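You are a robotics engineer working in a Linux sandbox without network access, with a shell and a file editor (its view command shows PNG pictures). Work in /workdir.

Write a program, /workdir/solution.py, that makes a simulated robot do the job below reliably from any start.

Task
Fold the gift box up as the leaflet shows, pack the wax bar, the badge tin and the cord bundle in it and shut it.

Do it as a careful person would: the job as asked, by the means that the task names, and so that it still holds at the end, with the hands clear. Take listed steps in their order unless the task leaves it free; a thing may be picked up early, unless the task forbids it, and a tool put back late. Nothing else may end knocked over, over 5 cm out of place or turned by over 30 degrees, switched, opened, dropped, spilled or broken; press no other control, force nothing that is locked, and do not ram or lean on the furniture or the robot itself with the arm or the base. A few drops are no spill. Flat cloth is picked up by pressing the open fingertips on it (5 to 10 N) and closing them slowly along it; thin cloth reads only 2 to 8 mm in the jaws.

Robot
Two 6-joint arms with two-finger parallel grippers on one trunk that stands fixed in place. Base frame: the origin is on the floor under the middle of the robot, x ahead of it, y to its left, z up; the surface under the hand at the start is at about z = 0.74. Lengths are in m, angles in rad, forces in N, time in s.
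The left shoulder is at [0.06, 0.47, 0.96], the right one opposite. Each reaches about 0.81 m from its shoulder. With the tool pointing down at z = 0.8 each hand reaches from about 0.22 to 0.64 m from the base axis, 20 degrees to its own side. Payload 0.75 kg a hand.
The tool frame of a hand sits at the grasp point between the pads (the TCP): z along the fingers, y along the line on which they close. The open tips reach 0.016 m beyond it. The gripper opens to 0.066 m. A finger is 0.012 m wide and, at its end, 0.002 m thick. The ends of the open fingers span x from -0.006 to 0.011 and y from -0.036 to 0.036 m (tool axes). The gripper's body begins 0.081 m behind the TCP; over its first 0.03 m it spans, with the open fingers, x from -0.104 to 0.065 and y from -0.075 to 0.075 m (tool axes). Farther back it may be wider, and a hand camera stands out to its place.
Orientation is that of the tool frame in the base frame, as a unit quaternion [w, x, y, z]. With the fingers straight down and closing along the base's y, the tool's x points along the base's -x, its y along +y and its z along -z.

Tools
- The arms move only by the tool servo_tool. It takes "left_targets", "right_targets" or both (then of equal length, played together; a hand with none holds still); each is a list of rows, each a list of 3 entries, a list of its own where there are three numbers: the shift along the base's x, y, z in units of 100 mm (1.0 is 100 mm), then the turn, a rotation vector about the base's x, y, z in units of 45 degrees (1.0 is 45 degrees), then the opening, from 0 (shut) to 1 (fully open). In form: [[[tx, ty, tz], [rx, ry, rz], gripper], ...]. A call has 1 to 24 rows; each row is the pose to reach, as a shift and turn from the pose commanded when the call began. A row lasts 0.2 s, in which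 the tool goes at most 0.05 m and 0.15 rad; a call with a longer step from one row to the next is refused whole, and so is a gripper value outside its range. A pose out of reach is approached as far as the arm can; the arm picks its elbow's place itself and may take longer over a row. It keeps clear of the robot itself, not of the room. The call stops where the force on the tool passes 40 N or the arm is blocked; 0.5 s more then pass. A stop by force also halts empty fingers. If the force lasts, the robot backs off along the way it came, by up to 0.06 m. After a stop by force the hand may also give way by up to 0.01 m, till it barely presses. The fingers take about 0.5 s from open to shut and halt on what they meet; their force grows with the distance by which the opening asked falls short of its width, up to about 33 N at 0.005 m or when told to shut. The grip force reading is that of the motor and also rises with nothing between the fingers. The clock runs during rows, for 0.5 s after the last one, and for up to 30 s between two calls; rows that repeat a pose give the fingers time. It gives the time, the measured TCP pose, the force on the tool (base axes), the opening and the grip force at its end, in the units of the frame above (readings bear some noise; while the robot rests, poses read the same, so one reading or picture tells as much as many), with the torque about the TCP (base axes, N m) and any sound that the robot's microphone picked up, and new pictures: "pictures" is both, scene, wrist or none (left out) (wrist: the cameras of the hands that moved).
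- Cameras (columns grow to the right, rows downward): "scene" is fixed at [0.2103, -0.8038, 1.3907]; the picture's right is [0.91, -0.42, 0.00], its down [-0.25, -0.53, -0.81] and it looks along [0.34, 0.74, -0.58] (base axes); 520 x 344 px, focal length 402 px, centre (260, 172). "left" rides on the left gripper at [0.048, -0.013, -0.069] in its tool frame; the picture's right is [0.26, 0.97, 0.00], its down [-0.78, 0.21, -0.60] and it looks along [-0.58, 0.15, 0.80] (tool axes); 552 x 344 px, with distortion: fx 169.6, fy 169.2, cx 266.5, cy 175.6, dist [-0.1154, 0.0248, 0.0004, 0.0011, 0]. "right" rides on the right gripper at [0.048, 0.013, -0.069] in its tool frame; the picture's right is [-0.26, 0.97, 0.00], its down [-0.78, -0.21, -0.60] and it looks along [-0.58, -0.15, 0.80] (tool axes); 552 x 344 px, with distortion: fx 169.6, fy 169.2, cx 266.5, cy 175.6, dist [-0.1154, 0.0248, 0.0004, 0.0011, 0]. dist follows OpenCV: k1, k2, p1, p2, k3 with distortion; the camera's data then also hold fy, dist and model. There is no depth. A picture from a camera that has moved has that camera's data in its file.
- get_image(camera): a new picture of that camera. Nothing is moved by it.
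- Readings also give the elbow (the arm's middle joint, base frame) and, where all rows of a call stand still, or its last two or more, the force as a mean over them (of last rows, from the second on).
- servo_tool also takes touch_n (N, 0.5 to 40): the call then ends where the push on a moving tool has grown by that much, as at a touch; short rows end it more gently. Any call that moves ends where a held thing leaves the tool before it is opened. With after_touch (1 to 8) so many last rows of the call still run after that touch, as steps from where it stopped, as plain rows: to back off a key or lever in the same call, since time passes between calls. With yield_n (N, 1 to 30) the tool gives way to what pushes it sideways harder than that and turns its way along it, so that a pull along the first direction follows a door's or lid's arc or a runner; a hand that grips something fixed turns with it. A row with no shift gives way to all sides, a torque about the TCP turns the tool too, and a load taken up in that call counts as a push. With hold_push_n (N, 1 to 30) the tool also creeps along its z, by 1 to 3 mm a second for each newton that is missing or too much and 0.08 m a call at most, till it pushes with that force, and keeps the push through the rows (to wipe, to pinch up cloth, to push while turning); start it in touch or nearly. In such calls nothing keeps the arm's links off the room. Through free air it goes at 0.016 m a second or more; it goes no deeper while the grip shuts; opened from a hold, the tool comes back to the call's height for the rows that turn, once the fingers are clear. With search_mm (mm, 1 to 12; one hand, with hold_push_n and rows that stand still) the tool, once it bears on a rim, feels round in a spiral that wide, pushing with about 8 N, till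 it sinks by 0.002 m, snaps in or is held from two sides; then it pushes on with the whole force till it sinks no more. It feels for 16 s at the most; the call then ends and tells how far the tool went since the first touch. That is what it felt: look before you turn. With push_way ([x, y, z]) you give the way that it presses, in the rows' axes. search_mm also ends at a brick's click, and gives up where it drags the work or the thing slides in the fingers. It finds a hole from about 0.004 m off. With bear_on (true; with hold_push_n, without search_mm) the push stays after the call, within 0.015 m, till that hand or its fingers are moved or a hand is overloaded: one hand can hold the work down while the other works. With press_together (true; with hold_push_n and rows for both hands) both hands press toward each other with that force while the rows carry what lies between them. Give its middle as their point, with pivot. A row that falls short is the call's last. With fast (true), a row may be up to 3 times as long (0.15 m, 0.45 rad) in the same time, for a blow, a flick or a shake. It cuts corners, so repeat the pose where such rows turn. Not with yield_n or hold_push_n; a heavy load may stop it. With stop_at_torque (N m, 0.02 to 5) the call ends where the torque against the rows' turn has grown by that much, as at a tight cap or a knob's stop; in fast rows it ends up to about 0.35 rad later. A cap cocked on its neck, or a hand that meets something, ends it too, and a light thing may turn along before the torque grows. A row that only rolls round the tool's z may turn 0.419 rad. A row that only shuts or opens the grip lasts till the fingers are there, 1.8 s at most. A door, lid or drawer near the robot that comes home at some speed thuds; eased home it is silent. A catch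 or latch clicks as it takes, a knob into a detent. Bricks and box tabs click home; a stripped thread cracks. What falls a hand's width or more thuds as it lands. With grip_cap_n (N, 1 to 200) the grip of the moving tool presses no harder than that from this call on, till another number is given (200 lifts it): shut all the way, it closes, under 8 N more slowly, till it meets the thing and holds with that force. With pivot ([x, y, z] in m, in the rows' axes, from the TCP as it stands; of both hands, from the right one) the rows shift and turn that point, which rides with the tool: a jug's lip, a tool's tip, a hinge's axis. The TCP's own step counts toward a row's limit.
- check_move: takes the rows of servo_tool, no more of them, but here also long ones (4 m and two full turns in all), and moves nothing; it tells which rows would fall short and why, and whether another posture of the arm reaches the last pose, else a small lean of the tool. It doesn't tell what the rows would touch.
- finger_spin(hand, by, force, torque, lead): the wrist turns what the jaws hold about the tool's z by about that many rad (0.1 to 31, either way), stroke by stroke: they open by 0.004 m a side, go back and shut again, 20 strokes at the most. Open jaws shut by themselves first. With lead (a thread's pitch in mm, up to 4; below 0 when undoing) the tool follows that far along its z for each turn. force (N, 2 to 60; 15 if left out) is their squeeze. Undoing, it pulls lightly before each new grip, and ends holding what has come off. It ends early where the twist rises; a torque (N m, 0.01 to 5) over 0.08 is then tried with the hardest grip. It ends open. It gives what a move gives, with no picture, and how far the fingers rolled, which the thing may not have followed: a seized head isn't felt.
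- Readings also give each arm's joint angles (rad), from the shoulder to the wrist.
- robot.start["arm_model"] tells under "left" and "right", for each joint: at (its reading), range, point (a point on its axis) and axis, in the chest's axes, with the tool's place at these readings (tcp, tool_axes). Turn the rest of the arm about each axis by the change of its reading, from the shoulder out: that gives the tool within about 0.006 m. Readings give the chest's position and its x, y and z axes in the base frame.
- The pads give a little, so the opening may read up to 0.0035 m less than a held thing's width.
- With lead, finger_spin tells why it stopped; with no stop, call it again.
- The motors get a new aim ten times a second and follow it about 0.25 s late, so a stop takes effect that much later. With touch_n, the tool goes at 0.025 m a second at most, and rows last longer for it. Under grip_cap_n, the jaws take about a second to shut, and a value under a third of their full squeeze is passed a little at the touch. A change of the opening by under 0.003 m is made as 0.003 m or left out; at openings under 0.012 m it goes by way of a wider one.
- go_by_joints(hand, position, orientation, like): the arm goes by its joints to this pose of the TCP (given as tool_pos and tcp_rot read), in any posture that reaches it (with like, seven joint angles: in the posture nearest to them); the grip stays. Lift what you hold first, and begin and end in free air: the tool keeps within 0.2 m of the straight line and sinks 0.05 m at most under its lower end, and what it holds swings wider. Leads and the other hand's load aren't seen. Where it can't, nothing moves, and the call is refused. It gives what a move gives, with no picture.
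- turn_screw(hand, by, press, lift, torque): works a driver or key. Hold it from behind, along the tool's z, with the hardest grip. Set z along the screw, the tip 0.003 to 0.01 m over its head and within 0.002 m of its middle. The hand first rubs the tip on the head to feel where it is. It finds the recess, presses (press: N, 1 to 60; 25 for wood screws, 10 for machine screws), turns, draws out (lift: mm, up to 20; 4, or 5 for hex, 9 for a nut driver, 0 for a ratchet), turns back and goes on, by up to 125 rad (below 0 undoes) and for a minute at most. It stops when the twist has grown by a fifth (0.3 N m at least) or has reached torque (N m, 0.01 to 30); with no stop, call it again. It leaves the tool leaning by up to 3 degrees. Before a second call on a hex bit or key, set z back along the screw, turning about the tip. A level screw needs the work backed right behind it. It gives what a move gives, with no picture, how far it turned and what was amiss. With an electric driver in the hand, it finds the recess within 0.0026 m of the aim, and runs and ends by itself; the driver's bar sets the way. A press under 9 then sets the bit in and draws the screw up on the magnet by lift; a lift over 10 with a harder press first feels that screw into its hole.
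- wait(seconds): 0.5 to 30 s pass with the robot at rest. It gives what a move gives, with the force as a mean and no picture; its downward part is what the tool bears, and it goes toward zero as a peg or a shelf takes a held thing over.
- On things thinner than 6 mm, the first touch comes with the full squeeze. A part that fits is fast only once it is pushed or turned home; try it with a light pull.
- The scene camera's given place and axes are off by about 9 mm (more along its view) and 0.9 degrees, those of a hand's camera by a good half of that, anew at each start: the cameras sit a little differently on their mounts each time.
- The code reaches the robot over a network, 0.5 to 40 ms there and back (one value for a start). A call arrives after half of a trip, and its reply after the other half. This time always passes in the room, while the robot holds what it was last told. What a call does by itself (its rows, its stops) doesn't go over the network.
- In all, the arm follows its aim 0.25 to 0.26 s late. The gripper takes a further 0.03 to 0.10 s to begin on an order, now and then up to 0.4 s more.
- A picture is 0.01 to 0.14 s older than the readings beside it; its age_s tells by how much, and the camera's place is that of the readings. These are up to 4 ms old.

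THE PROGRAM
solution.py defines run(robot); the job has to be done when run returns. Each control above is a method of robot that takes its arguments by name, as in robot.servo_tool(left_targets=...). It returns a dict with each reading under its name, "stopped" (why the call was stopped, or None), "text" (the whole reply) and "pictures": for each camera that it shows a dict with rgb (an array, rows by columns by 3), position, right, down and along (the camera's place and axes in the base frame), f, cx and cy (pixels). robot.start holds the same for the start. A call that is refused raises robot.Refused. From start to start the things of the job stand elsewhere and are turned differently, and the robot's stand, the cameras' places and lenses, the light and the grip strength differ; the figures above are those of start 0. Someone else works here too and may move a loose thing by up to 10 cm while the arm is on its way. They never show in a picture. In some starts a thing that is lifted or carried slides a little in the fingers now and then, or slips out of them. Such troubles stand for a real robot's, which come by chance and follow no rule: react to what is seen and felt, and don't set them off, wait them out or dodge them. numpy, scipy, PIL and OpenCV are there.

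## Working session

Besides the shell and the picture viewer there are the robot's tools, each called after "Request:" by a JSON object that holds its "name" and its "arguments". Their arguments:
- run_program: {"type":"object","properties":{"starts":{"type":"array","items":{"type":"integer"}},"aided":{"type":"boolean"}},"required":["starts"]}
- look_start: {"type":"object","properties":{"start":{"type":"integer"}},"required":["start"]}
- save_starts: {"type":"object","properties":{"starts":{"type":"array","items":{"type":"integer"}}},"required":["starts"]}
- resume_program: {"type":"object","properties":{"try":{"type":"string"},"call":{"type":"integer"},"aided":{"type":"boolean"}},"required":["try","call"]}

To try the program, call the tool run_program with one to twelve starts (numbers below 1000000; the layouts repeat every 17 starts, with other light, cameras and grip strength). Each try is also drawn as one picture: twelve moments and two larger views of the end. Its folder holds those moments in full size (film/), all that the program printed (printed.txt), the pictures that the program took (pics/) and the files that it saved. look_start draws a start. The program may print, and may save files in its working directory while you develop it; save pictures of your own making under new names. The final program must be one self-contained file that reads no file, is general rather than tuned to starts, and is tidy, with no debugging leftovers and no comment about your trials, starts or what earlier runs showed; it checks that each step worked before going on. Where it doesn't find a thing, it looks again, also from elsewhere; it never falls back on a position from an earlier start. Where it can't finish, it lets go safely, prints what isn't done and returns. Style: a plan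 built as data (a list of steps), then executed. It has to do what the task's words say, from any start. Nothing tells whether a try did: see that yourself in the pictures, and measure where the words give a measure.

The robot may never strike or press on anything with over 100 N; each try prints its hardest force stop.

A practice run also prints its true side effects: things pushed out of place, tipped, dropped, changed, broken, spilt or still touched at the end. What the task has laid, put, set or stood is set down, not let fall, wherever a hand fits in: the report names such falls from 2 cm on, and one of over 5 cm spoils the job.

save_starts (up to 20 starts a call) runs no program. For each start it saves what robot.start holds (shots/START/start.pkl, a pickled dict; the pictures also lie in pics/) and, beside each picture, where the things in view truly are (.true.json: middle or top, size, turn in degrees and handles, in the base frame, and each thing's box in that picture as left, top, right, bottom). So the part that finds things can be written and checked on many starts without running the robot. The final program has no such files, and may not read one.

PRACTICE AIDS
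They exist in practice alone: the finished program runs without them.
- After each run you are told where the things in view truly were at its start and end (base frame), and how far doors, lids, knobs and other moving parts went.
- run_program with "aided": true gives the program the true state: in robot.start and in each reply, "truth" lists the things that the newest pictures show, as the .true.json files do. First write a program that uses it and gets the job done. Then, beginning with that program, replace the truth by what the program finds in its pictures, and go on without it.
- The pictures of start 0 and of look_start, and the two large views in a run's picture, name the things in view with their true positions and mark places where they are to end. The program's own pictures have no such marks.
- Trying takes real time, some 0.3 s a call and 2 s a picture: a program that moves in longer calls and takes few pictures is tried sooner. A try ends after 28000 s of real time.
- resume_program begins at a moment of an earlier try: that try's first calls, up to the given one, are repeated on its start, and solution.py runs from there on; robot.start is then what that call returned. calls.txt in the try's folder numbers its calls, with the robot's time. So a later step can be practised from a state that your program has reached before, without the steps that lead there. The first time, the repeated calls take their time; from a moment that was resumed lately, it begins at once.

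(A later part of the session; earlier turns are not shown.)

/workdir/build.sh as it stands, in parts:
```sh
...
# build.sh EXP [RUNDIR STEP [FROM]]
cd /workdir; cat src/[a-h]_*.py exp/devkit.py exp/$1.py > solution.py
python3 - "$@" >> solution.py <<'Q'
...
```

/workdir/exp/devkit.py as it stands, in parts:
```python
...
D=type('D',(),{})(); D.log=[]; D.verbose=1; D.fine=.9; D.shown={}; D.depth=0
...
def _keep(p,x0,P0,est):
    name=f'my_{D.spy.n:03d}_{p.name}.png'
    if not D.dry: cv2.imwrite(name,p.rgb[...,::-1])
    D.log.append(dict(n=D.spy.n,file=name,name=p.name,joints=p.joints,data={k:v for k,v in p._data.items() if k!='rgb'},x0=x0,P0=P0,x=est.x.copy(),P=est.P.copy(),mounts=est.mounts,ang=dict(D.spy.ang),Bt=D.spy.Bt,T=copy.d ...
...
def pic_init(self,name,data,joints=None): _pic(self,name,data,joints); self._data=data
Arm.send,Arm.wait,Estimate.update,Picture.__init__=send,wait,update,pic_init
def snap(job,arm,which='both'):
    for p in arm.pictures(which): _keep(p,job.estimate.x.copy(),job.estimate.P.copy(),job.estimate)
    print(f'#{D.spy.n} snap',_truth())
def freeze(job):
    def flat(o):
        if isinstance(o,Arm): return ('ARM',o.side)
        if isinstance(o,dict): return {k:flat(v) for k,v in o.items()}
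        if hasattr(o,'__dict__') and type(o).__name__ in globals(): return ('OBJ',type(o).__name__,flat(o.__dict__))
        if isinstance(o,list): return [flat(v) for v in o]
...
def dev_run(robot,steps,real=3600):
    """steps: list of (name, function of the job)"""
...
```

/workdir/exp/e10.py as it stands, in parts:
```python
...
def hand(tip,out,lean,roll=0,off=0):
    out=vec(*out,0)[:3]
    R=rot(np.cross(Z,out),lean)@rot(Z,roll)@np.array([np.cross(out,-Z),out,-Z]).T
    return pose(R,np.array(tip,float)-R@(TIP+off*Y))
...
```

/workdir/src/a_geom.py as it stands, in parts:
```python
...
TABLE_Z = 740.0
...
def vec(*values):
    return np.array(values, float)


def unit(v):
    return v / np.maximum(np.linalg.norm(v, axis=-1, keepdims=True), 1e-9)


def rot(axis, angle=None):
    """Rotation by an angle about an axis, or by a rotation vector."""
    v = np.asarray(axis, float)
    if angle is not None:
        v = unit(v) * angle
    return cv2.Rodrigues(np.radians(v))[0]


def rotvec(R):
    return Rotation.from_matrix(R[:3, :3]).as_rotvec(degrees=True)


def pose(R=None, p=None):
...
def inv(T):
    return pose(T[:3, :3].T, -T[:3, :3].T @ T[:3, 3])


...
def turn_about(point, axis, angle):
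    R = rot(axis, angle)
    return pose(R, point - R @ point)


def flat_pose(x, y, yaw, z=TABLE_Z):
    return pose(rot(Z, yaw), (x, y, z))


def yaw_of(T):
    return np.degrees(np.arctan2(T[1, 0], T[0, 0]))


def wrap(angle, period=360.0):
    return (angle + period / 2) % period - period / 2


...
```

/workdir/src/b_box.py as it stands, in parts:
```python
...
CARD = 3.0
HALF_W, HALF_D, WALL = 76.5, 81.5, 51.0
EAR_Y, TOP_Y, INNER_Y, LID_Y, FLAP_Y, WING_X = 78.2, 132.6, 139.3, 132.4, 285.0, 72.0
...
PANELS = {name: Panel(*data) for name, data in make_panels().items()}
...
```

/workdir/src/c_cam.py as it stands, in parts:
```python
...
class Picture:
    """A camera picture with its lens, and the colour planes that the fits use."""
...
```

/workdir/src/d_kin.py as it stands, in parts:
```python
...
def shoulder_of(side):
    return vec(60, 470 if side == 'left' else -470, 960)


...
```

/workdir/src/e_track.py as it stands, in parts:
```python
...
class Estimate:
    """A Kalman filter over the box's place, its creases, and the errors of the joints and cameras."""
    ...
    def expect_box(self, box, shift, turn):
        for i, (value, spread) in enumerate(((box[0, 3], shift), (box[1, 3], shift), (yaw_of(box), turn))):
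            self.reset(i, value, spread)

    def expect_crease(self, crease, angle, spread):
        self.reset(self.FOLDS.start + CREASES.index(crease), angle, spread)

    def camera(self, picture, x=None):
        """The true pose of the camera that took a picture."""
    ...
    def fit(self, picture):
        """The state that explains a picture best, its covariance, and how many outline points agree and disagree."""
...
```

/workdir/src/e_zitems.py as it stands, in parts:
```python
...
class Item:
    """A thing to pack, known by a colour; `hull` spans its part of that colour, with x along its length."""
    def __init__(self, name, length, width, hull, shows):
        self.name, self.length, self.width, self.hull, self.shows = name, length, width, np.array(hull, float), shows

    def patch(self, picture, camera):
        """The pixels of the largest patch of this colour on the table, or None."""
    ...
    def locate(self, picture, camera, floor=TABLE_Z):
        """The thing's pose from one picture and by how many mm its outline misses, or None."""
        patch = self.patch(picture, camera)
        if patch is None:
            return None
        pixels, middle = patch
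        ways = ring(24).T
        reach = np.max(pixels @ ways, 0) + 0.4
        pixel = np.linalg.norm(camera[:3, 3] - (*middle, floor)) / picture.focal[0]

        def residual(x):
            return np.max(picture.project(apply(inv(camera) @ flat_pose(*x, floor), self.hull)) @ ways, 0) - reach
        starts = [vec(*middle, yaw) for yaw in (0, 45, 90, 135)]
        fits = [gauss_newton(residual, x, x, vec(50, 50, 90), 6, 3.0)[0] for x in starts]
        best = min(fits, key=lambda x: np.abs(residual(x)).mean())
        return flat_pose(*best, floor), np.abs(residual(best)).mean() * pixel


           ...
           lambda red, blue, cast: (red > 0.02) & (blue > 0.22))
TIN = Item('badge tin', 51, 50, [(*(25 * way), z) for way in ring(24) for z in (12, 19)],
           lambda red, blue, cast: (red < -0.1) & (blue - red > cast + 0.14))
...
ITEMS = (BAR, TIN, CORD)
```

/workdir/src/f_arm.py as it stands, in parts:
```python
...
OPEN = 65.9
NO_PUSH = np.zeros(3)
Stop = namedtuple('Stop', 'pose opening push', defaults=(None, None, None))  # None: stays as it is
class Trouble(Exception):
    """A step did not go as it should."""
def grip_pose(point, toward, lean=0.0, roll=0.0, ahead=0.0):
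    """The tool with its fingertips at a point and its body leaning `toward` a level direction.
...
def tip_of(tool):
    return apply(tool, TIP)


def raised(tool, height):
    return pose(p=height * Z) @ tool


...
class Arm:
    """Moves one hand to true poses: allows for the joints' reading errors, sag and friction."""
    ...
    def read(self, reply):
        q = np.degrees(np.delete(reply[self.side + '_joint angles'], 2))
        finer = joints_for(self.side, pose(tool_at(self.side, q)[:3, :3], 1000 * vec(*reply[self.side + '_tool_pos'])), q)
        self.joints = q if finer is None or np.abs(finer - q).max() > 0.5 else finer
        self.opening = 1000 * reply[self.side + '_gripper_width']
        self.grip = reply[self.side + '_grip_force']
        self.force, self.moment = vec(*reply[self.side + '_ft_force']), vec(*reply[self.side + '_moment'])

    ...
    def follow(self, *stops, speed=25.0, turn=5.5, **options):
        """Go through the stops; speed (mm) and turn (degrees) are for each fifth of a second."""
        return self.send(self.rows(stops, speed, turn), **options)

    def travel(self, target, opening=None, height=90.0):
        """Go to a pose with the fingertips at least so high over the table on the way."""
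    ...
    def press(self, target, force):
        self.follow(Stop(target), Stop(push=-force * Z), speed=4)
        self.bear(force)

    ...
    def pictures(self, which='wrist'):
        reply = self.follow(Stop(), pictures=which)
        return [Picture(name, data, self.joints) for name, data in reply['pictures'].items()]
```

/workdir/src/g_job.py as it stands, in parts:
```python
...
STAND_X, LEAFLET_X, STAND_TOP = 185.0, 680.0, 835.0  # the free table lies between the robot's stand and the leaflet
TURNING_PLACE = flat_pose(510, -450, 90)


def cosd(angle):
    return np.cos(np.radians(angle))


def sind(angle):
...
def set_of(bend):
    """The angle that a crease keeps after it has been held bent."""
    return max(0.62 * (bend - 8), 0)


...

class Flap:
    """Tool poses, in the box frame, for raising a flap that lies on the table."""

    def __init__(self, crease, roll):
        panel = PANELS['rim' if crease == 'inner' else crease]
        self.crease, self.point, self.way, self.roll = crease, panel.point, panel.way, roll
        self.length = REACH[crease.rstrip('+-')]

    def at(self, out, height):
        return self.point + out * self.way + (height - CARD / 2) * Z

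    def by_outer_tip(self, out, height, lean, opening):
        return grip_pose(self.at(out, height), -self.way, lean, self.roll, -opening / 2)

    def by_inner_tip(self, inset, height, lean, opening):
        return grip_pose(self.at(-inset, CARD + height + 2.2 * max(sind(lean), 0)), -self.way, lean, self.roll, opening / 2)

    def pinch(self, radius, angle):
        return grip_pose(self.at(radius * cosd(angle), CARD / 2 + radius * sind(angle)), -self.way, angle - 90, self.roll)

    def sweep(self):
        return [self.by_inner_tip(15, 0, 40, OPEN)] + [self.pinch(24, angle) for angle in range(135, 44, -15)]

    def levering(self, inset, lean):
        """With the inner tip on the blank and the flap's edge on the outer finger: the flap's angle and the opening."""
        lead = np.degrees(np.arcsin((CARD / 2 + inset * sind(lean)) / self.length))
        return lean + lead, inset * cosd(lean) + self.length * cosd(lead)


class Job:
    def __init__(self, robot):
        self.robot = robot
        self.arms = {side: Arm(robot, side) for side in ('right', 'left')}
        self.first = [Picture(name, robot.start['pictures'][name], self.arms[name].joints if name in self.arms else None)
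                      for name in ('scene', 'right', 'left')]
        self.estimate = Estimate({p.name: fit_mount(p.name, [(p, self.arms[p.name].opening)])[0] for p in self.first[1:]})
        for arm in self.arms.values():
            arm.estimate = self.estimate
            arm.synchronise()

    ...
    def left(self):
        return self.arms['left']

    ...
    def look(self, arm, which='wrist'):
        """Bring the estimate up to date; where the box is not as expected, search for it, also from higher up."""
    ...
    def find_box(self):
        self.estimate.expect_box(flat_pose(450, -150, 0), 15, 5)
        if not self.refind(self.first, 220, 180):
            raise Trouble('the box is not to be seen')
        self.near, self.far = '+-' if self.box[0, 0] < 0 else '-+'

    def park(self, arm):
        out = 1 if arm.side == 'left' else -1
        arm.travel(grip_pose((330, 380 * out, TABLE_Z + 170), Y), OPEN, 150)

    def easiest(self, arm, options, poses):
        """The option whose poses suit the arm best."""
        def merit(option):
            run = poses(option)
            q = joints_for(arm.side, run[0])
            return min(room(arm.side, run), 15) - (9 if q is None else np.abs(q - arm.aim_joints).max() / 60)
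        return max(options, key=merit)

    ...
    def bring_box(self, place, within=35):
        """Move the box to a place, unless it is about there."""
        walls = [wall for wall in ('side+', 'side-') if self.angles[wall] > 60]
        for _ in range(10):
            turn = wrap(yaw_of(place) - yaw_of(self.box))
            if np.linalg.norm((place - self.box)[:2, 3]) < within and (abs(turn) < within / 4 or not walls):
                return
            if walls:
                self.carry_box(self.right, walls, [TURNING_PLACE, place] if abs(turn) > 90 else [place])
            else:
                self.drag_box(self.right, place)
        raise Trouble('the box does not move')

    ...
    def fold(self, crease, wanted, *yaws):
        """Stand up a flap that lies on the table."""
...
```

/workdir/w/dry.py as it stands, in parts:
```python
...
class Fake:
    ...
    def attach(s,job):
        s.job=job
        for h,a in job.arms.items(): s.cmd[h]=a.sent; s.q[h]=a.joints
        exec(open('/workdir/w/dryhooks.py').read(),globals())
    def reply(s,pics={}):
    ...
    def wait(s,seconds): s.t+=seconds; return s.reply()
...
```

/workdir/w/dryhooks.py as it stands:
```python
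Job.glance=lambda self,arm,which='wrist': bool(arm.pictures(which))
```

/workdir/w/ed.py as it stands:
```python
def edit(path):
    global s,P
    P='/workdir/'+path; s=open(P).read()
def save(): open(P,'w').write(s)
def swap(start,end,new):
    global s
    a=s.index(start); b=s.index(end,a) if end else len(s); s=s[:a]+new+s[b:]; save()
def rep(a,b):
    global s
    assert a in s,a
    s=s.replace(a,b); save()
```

```bash
cd /workdir && cat > src/h_job.py <<'Q'

    def hold_down(self, arm, y, force):
        """Set a hand's open fingertips on the blank's middle line, its camera toward the tray, and bear on them."""
        def on_card(height):
            return self.box @ grip_pose((0, y, CARD + height), np.sign(-y) * -X)
        arm.travel(on_card(70), OPEN, 90)
        self.look(arm)
        arm.follow(Stop(on_card(25)), Stop(on_card(6)))
        arm.press(on_card(0), force)

    def lift_off(self, arm, height=80):
        arm.follow(Stop(push=NO_PUSH), Stop(raised(arm.aim, height)))

    def turn_ear(self, arm, ear):
        """Pinch an ear from above and swing it inward, long enough for its crease to set."""
        sx, sy = np.sign(PANELS[ear].point[:2])

        def pinch(roll, angle, height=0, out=0):
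            hinge = vec(sx * HALF_W, sy * EAR_Y, 0)
            grip = grip_pose(hinge + (sx * out, sy * 36, 30 + height), X, 0, roll)
            return self.box @ turn_about(hinge, Z, sx * sy * angle) @ grip
        rest = self.angles[ear]
        angles = np.linspace(rest, 143, 9)
        roll = self.easiest(arm, (0, 180), lambda r: [pinch(r, a) for a in angles])
        arm.travel(pinch(roll, rest, 50), 40, 80)
        self.look(arm)
        before = self.box
        arm.follow(Stop(pinch(roll, rest, 30, 5)), Stop(pinch(roll, rest, 0, 3)), speed=12)
        arm.follow(Stop(pinch(roll, rest), 0), Stop(), Stop(), grip_cap_n=200)
        held = 0.5 < arm.opening < 9
        if held:
            arm.follow(*(Stop(pinch(roll, a)) for a in angles[1:]), turn=3.2)
            arm.wait(8)
            held = 0.5 < arm.opening < 9
            arm.follow(*(Stop(pinch(roll, a)) for a in np.linspace(143, 84, 4)[1:]))
        arm.follow(Stop(opening=26), Stop(), Stop(raised(arm.aim, 55)))
        self.estimate.expect_box(before, 4, 3)
        if held:
            self.estimate.expect_crease(ear, set_of(143), 5)
        self.look(arm, 'both')
        if held:
            slip = sx * sy * wrap(yaw_of(self.box) - yaw_of(before))
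            self.estimate.expect_crease(ear, min(self.angles[ear], set_of(143 - slip)), 3)

    def tuck_ears(self, end):
        """Swing both ears of the back or the front inward while the other hand holds the blank."""
        arm, holder, spot = (self.right, self.left, -160) if end == 'back' else (self.left, self.right, 210)
        ears = [ear for ear in (end + ' ear+', end + ' ear-') if self.angles[ear] < 68]
        self.bring_box(MIDDLE, 20)
        self.park(arm)
        self.hold_down(holder, spot, 16)
        for ear in ears * 2:
            if self.angles[ear] < 68:
                self.turn_ear(arm, ear)
        self.lift_off(holder)
        if min(self.angles[ear] for ear in ears) < 68:
            raise Trouble(f'the {end} ears do not stay in')

    # ------------------------------------------------------------ the things to pack

    def spot(self, item, pictures):
        """Note where the pictures show an item best; gives by how much its outline missed."""
        found = [item.locate(picture, self.estimate.camera(picture)) for picture in pictures]
        found = [(miss + 3 * (picture.name == 'scene'), place) for picture, (place, miss) in zip(pictures, found)]
        miss, place = min(found, key=lambda fit: fit[0])
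        if miss < 30:
            self.places[item.name] = place
        return miss

    def search_for(self, item):
        """Look for an item from high above the table, with one hand after the other."""
        for side, x, y in (('left', 420, 250), ('left', 420, 80), ('right', 420, -110), ('right', 420, -330)):
            arm = self.arms[side]
            self.make_way(arm)
            arm.travel(grip_pose((x, y, TABLE_Z + 190), Y), OPEN, 150)
            if self.spot(item, arm.pictures('both')) < 12:
                return
        raise Trouble(f'the {item.name} is not to be seen')

    def sight(self, arm, item):
        """Hover over an item till the hand's camera shows it whole; False if it lies out of this hand's reach."""
        for attempt in range(5):
            before = self.places[item.name]
            if distance(arm, before) > LEANING_REACH:
                return False
            arm.travel(stretched(arm, before[:3, 3] + (85 + 15 * attempt) * Z), OPEN, 85)
            miss = self.spot(item, arm.pictures('both' if attempt else 'wrist'))
            if miss < 3 + attempt and np.linalg.norm((self.places[item.name] - before)[:3, 3]) < 40:
                return True
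            if miss >= 30 and attempt:
                self.search_for(item)
                self.make_way(arm)
        raise Trouble(f'the {item.name} is not to be made out')

    def drag_item(self, arm, item, goal):
        """Slide an item with the shut fingertips pressed on its top."""
        start = self.places[item.name][:3, 3]
        path = [start + t * (vec(*goal, TABLE_Z) - start) for t in np.linspace(0, 1, 6)]
        arm.follow(Stop(stretched(arm, start + 50 * Z), 0), Stop(stretched(arm, start + 26 * Z)))
        arm.press(stretched(arm, start + 19 * Z), 9)
        arm.follow(*(Stop(stretched(arm, point + 19 * Z)) for point in path), speed=10, turn=2.5)
        arm.follow(Stop(arm.tool, push=NO_PUSH), Stop(raised(arm.tool, 60)))
        self.places[item.name] = flat_pose(*tip_of(arm.tool)[:2], yaw_of(self.places[item.name]))

    def draw_near(self, item):
        """Get an item under the left hand, within its reach from straight above."""
        for _ in range(7):
            place = self.places[item.name]
            far = distance(self.left, place) > max(distance(self.right, place), LEANING_REACH - 30)
            arm = self.right if far else self.left
            self.make_way(arm)
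            if not self.sight(arm, item):
                continue
            if arm is self.left and distance(arm, self.places[item.name]) < UPRIGHT_REACH:
                return
            self.drag_item(arm, item, nearer(self.places[item.name], far))
        raise Trouble(f'the {item.name} stays out of reach')

    def pick(self, item):
        """Take an item up with the left hand."""
        arm = self.left
        for _ in range(4):
            self.draw_near(item)
            grips = [self.places[item.name] @ pose(rot(Z, turn)) @ ITEM_GRIP for turn in range(0, 360, item.symmetry)]
            grip = self.easiest(arm, grips, lambda tool: [raised(tool, 60), tool])
            arm.travel(raised(grip, 60), OPEN, 60)
            if self.spot(item, arm.pictures()) > 7:
                continue
            grips = [self.places[item.name] @ pose(rot(Z, turn)) @ ITEM_GRIP for turn in range(0, 360, item.symmetry)]
            seen = min(grips, key=lambda tool: np.linalg.norm(rotvec(tool @ inv(grip))))
            if np.linalg.norm((seen - grip)[:3, 3]) > 25 or np.linalg.norm(rotvec(seen @ inv(grip))) > 30:
                continue
            arm.follow(Stop(raised(seen, 30)), Stop(seen), speed=9)
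            if tip_of(arm.tool)[2] < tip_of(seen)[2] + 6:
                arm.follow(Stop(opening=0), Stop(), grip_cap_n=20)
                if self.holds(item):
                    return
            arm.follow(Stop(opening=OPEN), Stop(), Stop(raised(arm.aim, 70)))
        raise Trouble(f'the {item.name} could not be taken up')

    def holds(self, item):
        return abs(self.left.opening + 1.5 - item.width) < 6 and self.left.grip > 6

    def set_down(self, item, place):
        """Carry the held item to a place, lower it and let go; False if it left the fingers on the way."""
        arm = self.left
        grips = [place @ pose(rot(Z, turn)) @ ITEM_GRIP for turn in (0, 180)]
        grip = self.easiest(arm, grips, lambda tool: [raised(tool, 60), tool])
        arm.travel(raised(grip, 30), None, 34)
        kept = self.holds(item)
        if kept:
            arm.follow(Stop(raised(grip, 6)), Stop(grip, push=-2 * Z), speed=6)
            self.places[item.name] = place
        arm.follow(Stop(opening=item.width + 12), Stop(), Stop(raised(arm.aim, 70), push=NO_PUSH))
        return kept

    def find_items(self):
        for item in ITEMS:
            if self.spot(item, self.first) >= 12:
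                self.search_for(item)

    def clear_away(self):
        """Move the items to the left, out of the way of the folding and within the left hand's reach."""
        for item in sorted(ITEMS, key=lambda item: distance(self.left, self.places[item.name])):
            others = [self.places[other.name] for other in ITEMS if other is not item]
            taken = [place[:2, 3] for place in others]
            taken += [nearer(place, False) for place in others if UPRIGHT_REACH < distance(self.left, place) < LEANING_REACH]
            slot = max(SLOTS, key=lambda xy: min(np.linalg.norm(np.subtract(taken, xy), axis=1).min(), 100))
            for _ in range(4):
                self.pick(item)
                if self.set_down(item, flat_pose(*slot, 90)):
                    break
            else:
                raise Trouble(f'the {item.name} keeps slipping')
Q
python3 - <<'Q'
exec(open('/workdir/w/ed.py').read())
edit('src/e_zitems.py')
rep("""        self.name, self.length, self.width, self.hull, self.shows = name, length, width, np.array(hull, float), shows
""","""        self.name, self.length, self.width, self.hull, self.shows = name, length, width, np.array(hull, float), shows
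        self.symmetry = 180 if length > width else 30
""")
rep("Item('badge tin', 51, 50","Item('badge tin', 50, 50")
rep("""outline misses, or None.\"\"\"
        patch = self.patch(picture, camera)
        if patch is None:
            return None""","""outline misses.\"\"\"
        patch = self.patch(picture, camera)
        if patch is None:
            return None, np.inf""")
edit('src/g_job.py')
rep("TURNING_PLACE = flat_pose(510, -450, 90)\n","""TURNING_PLACE = flat_pose(510, -450, 90)
MIDDLE = flat_pose(340, 0, 180)  # where both hands reach the box
UPRIGHT_REACH, LEANING_REACH = 570.0, 730.0  # from a shoulder, with the fingers straight down and slanted
HANDOVER = (395.0, 25.0)
SLOTS = ((445, 320), (545, 320), (520, 220), (505, 125), (595, 310), (560, 230))
ITEM_GRIP = grip_pose((0, 0, 4), Y)
""") if False else None
rep("TURNING_PLACE = flat_pose(510, -450, 90)\n","""TURNING_PLACE = flat_pose(510, -450, 90)
MIDDLE = flat_pose(340, 0, 180)  # where both hands reach the box
UPRIGHT_REACH, LEANING_REACH = 570.0, 730.0  # from a shoulder, with the fingers straight down and slanted
HANDOVER = (385.0, 35.0)
SLOTS = ((445, 320), (545, 320), (520, 220), (505, 135), (590, 310), (560, 230))
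ITEM_GRIP = grip_pose((0, 0, 4), Y)
""")
rep("class Flap:",'''def distance(arm, place):
    return np.linalg.norm((place[:3, 3] - shoulder_of(arm.side))[:2])


def stretched(arm, point):
    """The tool with its tips at a point, slanted as much as the reach demands."""
    back = (shoulder_of(arm.side) - point)[:2]
    return grip_pose(point, back, np.degrees(np.arcsin(np.clip((np.linalg.norm(back) - 560) / 225, 0, 0.75))), -90)


def nearer(place, by_right):
    """Where to slide a far item so that the left hand can take it."""
    shoulder = shoulder_of('left')[:2]
    return HANDOVER if by_right else shoulder + (UPRIGHT_REACH - 35) * unit(place[:2, 3] - shoulder)


class Flap:''')
rep("""        for arm in self.arms.values():
            arm.estimate""","""        self.places = {}
        for arm in self.arms.values():
            arm.estimate""")
swap("    def park(self","    def easiest",'''    def park(self, arm):
        """Take a hand out to its own side."""
        rest = grip_pose((330, 380 if arm.side == 'left' else -380, TABLE_Z + 170), Y)
        if np.linalg.norm(tip_of(arm.aim) - tip_of(rest)) > 5:
            arm.travel(rest, OPEN, 150)

    def make_way(self, arm):
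        self.park(self.left if arm is self.right else self.right)

''')
rep("""                return
            if walls:""","""                return
            self.make_way(self.right)
            if walls:""")
edit('w/dryhooks.py')
s+='''Job._spot=getattr(Job,'_spot',Job.spot)
Job.spot=lambda self,item,pictures: self._spot(item,pictures) if pictures is getattr(self,'first',None) else 0
Job.holds=lambda self,item: True
'''
save()
edit('exp/devkit.py')
rep("Arm.send,Arm.wait,Estimate.update,Picture.__init__=send,wait,update,pic_init","""Arm.send,Arm.wait,Estimate.update,Picture.__init__=send,wait,update,pic_init
_spot=Job.spot
def spot(self,item,pictures):
    m=_spot(self,item,pictures); t=D.spy.T.get(item.name); P=self.places.get(item.name)
    if pictures is not getattr(self,'first',None):
        for p in pictures: _keep(p,self.estimate.x.copy(),self.estimate.P.copy(),self.estimate)
    print(f"#{D.spy.n} spot {item.name[:3]} miss {m:.1f}",'' if P is None else f"at {P[0,3]:.0f},{P[1,3]:.0f},{wrap(yaw_of(P),180):.0f}",'' if not t else f"true {t['centre'][0]*1e3:.0f},{t['centre'][1]*1e3:.0f},{wrap(t['yaw'],180):.0f} z{t['centre'][2]*1e3:.0f} tilt{t['tilt']}")
    return m
Job.spot=spot""")
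Q
cat > exp/f2.py <<'Q'
STEPS=[('find',lambda j:(j.find_box(),j.find_items())),('park',lambda j:j.park(j.left)),
 ('side1',lambda j:j.fold('side'+j.near,70)),
 ('side2',lambda j:j.fold('side'+j.far,70,150,165)),
 ('clear',lambda j:j.clear_away()),
 ('middle',lambda j:j.bring_box(MIDDLE,20)),
 ('backears',lambda j:j.tuck_ears('back')),
 ('frontears',lambda j:j.tuck_ears('front')),
]
def run(robot): dev_run(robot,STEPS,3000)
Q
./build.sh f2 && timeout 280 python3 w/dry.py 7 0 6 13 | grep -v '^#' | grep -v '^== ' | tail -40
```

```text
END call 205 real 6s 
close: {('leaflet', 123): -5, ('leaflet', 124): -5, ('leaflet', 125): -5, ('leaflet', 126): -5, ('leaflet', 127): -1, ('other', 162): -22, ('other', 164): -5}
END call 209 real 6s 
close: {('leaflet', 128): -69, ('leaflet', 129): -69, ('leaflet', 130): -70, ('leaflet', 131): -70, ('leaflet', 132): -68, ('leaflet', 133): 5, ('leaflet', 134): 6, ('leaflet', 135): 6, ('leaflet', 136): 6, ('other', 166): -21, ('other', 168): -7}
END call 207 real 6s 
close: {('leaflet', 122): -8, ('leaflet', 123): -8, ('leaflet', 124): -8, ('leaflet', 125): -9, ('leaflet', 126): -6, ('other', 164): -20, ('other', 166): -14}
END call 193 real 6s 
close: {('leaflet', 113): -65, ('leaflet', 114): -65, ('leaflet', 115): -64, ('leaflet', 116): -64, ('leaflet', 117): -60, ('leaflet', 118): 2, ('leaflet', 119): 4, ('leaflet', 120): 4, ('leaflet', 121): 4, ('leaflet', 122): 7, ('other', 150): -18, ('other', 152): -10}
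```

```bash
cd /workdir && timeout 280 python3 w/dry.py 7 | grep -E '^#(12[2-7]|15[6-9]|16[0-6]) |^== ' | cut -c1-110; python3 - <<'Q'
import cv2,numpy as np
ims=[cv2.imread(f'/workdir/shots/{i}/pics/000_scene.png') for i in (6,7,8,13)]
cv2.imwrite('/workdir/w/a.png',np.vstack([np.hstack(ims[:2]),np.hstack(ims[2:])]))
Q
```

```text
== find at call 2
== park at call 2
== side1 at call 3
== side2 at call 42
== clear at call 81
#122 256s park.travel l [181 -671 171] L0 e[0.0 0.0 0.0] F[0 0 0] w65.9/12 
#123 259s sight.travel r [-229 -245 86] L23 e[0.0 0.0 -0.0] F[0 0 0] w65.9/12 
#125 261s drag_item.follow r [-229 -245 27] L23 e[0.0 0.0 -0.0] F[0 0 0] w2.5/12 
#126 262s drag_item.press r [-229 -245 20] L23 e[-0.0 -0.0 -0.0] F[0 0 9] w2.5/12 
== middle at call 141
== backears at call 150
#156 323s hold_down.press l [0 -160 3] L0 e[0.0 -0.0 -0.0] F[0 0 16] w65.9/12 
#157 328s turn_ear.travel r [76 114 80] L0 e[0.0 0.0 0.0] F[0 0 0] w40.0/12 
#159 331s turn_ear.follow r [79 114 30] L0 e[0.0 0.0 0.0] F[0 0 0] w40.0/12 
#160 332s turn_ear.follow r [76 114 30] L0 e[0.0 0.0 0.0] F[0 0 0] w2.5/12 
#162 342s turn_ear.follow r [55 49 30] L0 e[0.0 -0.0 0.0] F[0 0 0] w2.5/12 
#163 350s wait r [55 49 30] L0 e[0.0 -0.0 0.0] F[0 0 0] w2.5/12 
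#164 353s turn_ear.follow r [41 82 30] L0 e[-0.0 -0.0 0.0] F[0 0 0] w2.5/12 
#165 355s turn_ear.follow r [41 82 85] L0 e[0.0 0.0 0.0] F[0 0 0] w26.0/12 
== frontears at call 177
```

```bash
cd /workdir; wc -l src/*.py exp/*.py; cat build.sh; cat src/a_geom.py src/b_box.py
```

```text
    81 src/a_geom.py
   115 src/b_box.py
   124 src/c_cam.py
    65 src/d_kin.py
   190 src/e_track.py
    65 src/e_zitems.py
   184 src/f_arm.py
   309 src/g_job.py
   174 src/h_job.py
   111 exp/devkit.py
    16 exp/e1.py
    38 exp/e10.py
    31 exp/e2.py
    21 exp/e3.py
    32 exp/e4.py
    41 exp/e5.py
    32 exp/e6.py
    30 exp/e7.py
    19 exp/e8.py
    13 exp/e9.py
    17 exp/f1.py
     9 exp/f2.py
    28 exp/f3.py
     5 exp/guard.py
    59 exp/lib0.py
   135 exp/lib1.py
     1 exp/poses10.py
  1945 total
#!/bin/bash
# build.sh EXP [RUNDIR STEP [FROM]]
cd /workdir; cat src/[a-h]_*.py exp/devkit.py exp/$1.py > solution.py
python3 - "$@" >> solution.py <<'Q'
import sys,pickle
if len(sys.argv)>2:
    n,st=pickle.load(open(f'/workdir/runs/{sys.argv[2]}/states.pkl','rb'))[sys.argv[3]]
    print('STATE=',repr(st)); print('FROM=',repr(sys.argv[-1])); print('resume',sys.argv[2],'call',n,file=sys.stderr)
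else: print('STATE=None')
Q
grep -n "while " src/*.py exp/$1.py | grep -v '#' | grep -v '"""'
true
import re
from collections import namedtuple

import cv2
import numpy as np
from scipy.linalg import block_diag
from scipy.ndimage import map_coordinates
from scipy.spatial.transform import Rotation

# ---------------------------------------------------------------- geometry
# Lengths are in mm and angles in degrees; poses are 4 x 4 matrices.

TABLE_Z = 740.0
X, Y, Z = np.eye(3)


def vec(*values):
    return np.array(values, float)


def unit(v):
    return v / np.maximum(np.linalg.norm(v, axis=-1, keepdims=True), 1e-9)


def rot(axis, angle=None):
    """Rotation by an angle about an axis, or by a rotation vector."""
    v = np.asarray(axis, float)
    if angle is not None:
        v = unit(v) * angle
    return cv2.Rodrigues(np.radians(v))[0]


def rotvec(R):
    return Rotation.from_matrix(R[:3, :3]).as_rotvec(degrees=True)


def pose(R=None, p=None):
    T = np.eye(4)
    if R is not None:
        T[:3, :3] = R
    if p is not None:
        T[:3, 3] = p
    return T


def inv(T):
    return pose(T[:3, :3].T, -T[:3, :3].T @ T[:3, 3])


def apply(T, points):
    return np.asarray(points, float) @ T[:3, :3].T + T[:3, 3]


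def turn_about(point, axis, angle):
    R = rot(axis, angle)
    return pose(R, point - R @ point)


def flat_pose(x, y, yaw, z=TABLE_Z):
    return pose(rot(Z, yaw), (x, y, z))


def yaw_of(T):
    return np.degrees(np.arctan2(T[1, 0], T[0, 0]))


def wrap(angle, period=360.0):
    return (angle + period / 2) % period - period / 2


def blend(A, B, t, point):
    """A pose between two others, with this point of their own frame on a straight line."""
    R = rot(t * rotvec(B[:3, :3] @ A[:3, :3].T)) @ A[:3, :3]
    return pose(R, (1 - t) * apply(A, point) + t * apply(B, point) - R @ point)


def orthonormal(R):
    u, _, vt = np.linalg.svd(R)
    return u @ vt


# ---------------------------------------------------------------- the box
# Box frame: origin on the table under the middle of the floor, y toward the lid.

CARD = 3.0
HALF_W, HALF_D, WALL = 76.5, 81.5, 51.0
EAR_Y, TOP_Y, INNER_Y, LID_Y, FLAP_Y, WING_X = 78.2, 132.6, 139.3, 132.4, 285.0, 72.0


def band(x0, y0, x1, y1):
    return [(-x0, y0), (x0, y0), (x1, y1), (-x1, y1)]


def make_panels():
    """name: (parent, point on the crease, way from the crease into the panel, outline)."""
    panels = {
        'floor': (None, None, None, band(HALF_W, -HALF_D, HALF_W, HALF_D)),
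        'front': ('floor', (0, -HALF_D), (0, -1), band(HALF_W, -HALF_D, HALF_W, -TOP_Y)),
        'rim': ('front', (0, -TOP_Y), (0, -1), band(73.5, -TOP_Y, 73.5, -INNER_Y)),
        'inner': ('rim', (0, -INNER_Y), (0, -1), band(73.0, -INNER_Y, 70.5, -187.5)),
        'back': ('floor', (0, HALF_D), (0, 1), band(HALF_W, HALF_D, HALF_W, LID_Y)),
        'lid': ('back', (0, LID_Y), (0, 1), band(WING_X, LID_Y, WING_X, FLAP_Y)),
        'flap': ('lid', (0, FLAP_Y), (0, 1), band(67.0, FLAP_Y, 55.5, 328.0)),
    }
    wing = [(WING_X, 138), (82, 141), (92, 148), (104, 163), (115, 186), (115, 262), (WING_X, 279)]
    for s, tag in ((1, '+'), (-1, '-')):
        def mirror(outline, sy=1):
            return [(s * x, sy * y) for x, y in outline]
        side = [(HALF_W, -EAR_Y), (127.5, -EAR_Y), (127.5, EAR_Y), (HALF_W, EAR_Y)]
        panels['side' + tag] = ('floor', (s * HALF_W, 0), (s, 0), mirror(side))
        for sy, name, end in ((-1, 'front ear', 138.0), (1, 'back ear', 136.0)):
            ear = [(79.5, EAR_Y), (125.5, EAR_Y), (125.5, end - 20), (116.5, end), (79.5, end)]
            panels[name + tag] = ('side' + tag, (s * 102.5, sy * EAR_Y), (0, sy), mirror(ear, sy))
        panels['wing' + tag] = ('lid', (s * WING_X, 209), (s, 0), mirror(wing))
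        tab = [(25, -187.5), (58, -187.5), (56, -190.5), (27, -190.5)]
        panels['tab' + tag] = ('inner', (s * 41.5, -187.5), (0, -1), mirror(tab))
    return panels


class Panel:
    """A convex piece of the flat blank and the crease that it hangs on."""

    def __init__(self, parent, point, way, outline):
        self.parent = parent
        corners = np.array(outline, float)
        ahead = np.roll(corners, -1, 0)
        if np.sum(corners[:, 0] * ahead[:, 1] - corners[:, 1] * ahead[:, 0]) < 0:
            corners = corners[::-1]
        self.corners = corners
        self.edges = np.roll(corners, -1, 0) - corners
        self.normals = unit(self.edges[:, ::-1] * (1, -1))
        self.offsets = np.sum(self.normals * corners, 1)
        if parent:
            self.point = vec(*point, CARD / 2)
            self.way = vec(*way, 0)
            self.axis = np.cross(self.way, Z)

    def outside(self, xy):
        """How far flat points lie outside the outline (negative inside)."""
        return np.max(xy @ self.normals.T - self.offsets, -1)


PANELS = {name: Panel(*data) for name, data in make_panels().items()}


def panel_poses(angles):
    """For each panel, the move from its place in the flat blank to its folded place."""
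    poses = {}
    for name, panel in PANELS.items():
        if panel.parent is None:
            poses[name] = np.eye(4)
        elif angles.get(name):
            poses[name] = poses[panel.parent] @ turn_about(panel.point, panel.axis, angles[name])
        else:
            poses[name] = poses[panel.parent]
    return poses


def hangs_on(name, crease):
    return name is not None and (name == crease or hangs_on(PANELS[name].parent, crease))


def edge_points(step=5.0):
    """Points along the cuts and creases of the flat blank: panel index, place, outward normal, is a crease."""
    rows = []
    for i, (name, panel) in enumerate(PANELS.items()):
        children = [p for p in PANELS.values() if p.parent == name]
        for corner, edge, normal in zip(panel.corners, panel.edges, panel.normals):
            count = int(np.linalg.norm(edge) / step)
            for t in (np.arange(count) + 0.5) / max(count, 1):
                point = corner + t * edge
                beyond = point + 0.5 * normal
                if panel.parent is None or PANELS[panel.parent].outside(beyond) > 0:
                    creased = any(child.outside(beyond) <= 0 for child in children)
                    rows.append((i, (*point, CARD / 2), (*normal, 0), creased))
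    return [np.array(column) for column in zip(*rows)]


CREASES = [name for name in PANELS if name != 'floor' and not name.startswith('tab')]
EDGE_PANEL, EDGE_POINT, EDGE_NORMAL, EDGE_CREASED = edge_points()
EDGE_MOVES = np.array([[hangs_on(name, crease) for crease in CREASES] for name in PANELS])[EDGE_PANEL]


def first_hit(poses, eye, points):
    """Share of the way from the eye to each point at which the ray first meets card."""
    nearest = np.full(len(points), np.inf)
    for name, panel in PANELS.items():
        back = inv(poses[name])
        start = apply(back, eye)
        ray = apply(back, points) - start
        t = (CARD / 2 - start[2]) / np.where(abs(ray[:, 2]) < 1e-6, 1e-6, ray[:, 2])
        hit = (t > 0) & (panel.outside(start[:2] + t[:, None] * ray[:, :2]) < 0)
        nearest = np.where(hit, np.minimum(nearest, t), nearest)
    return nearest
```

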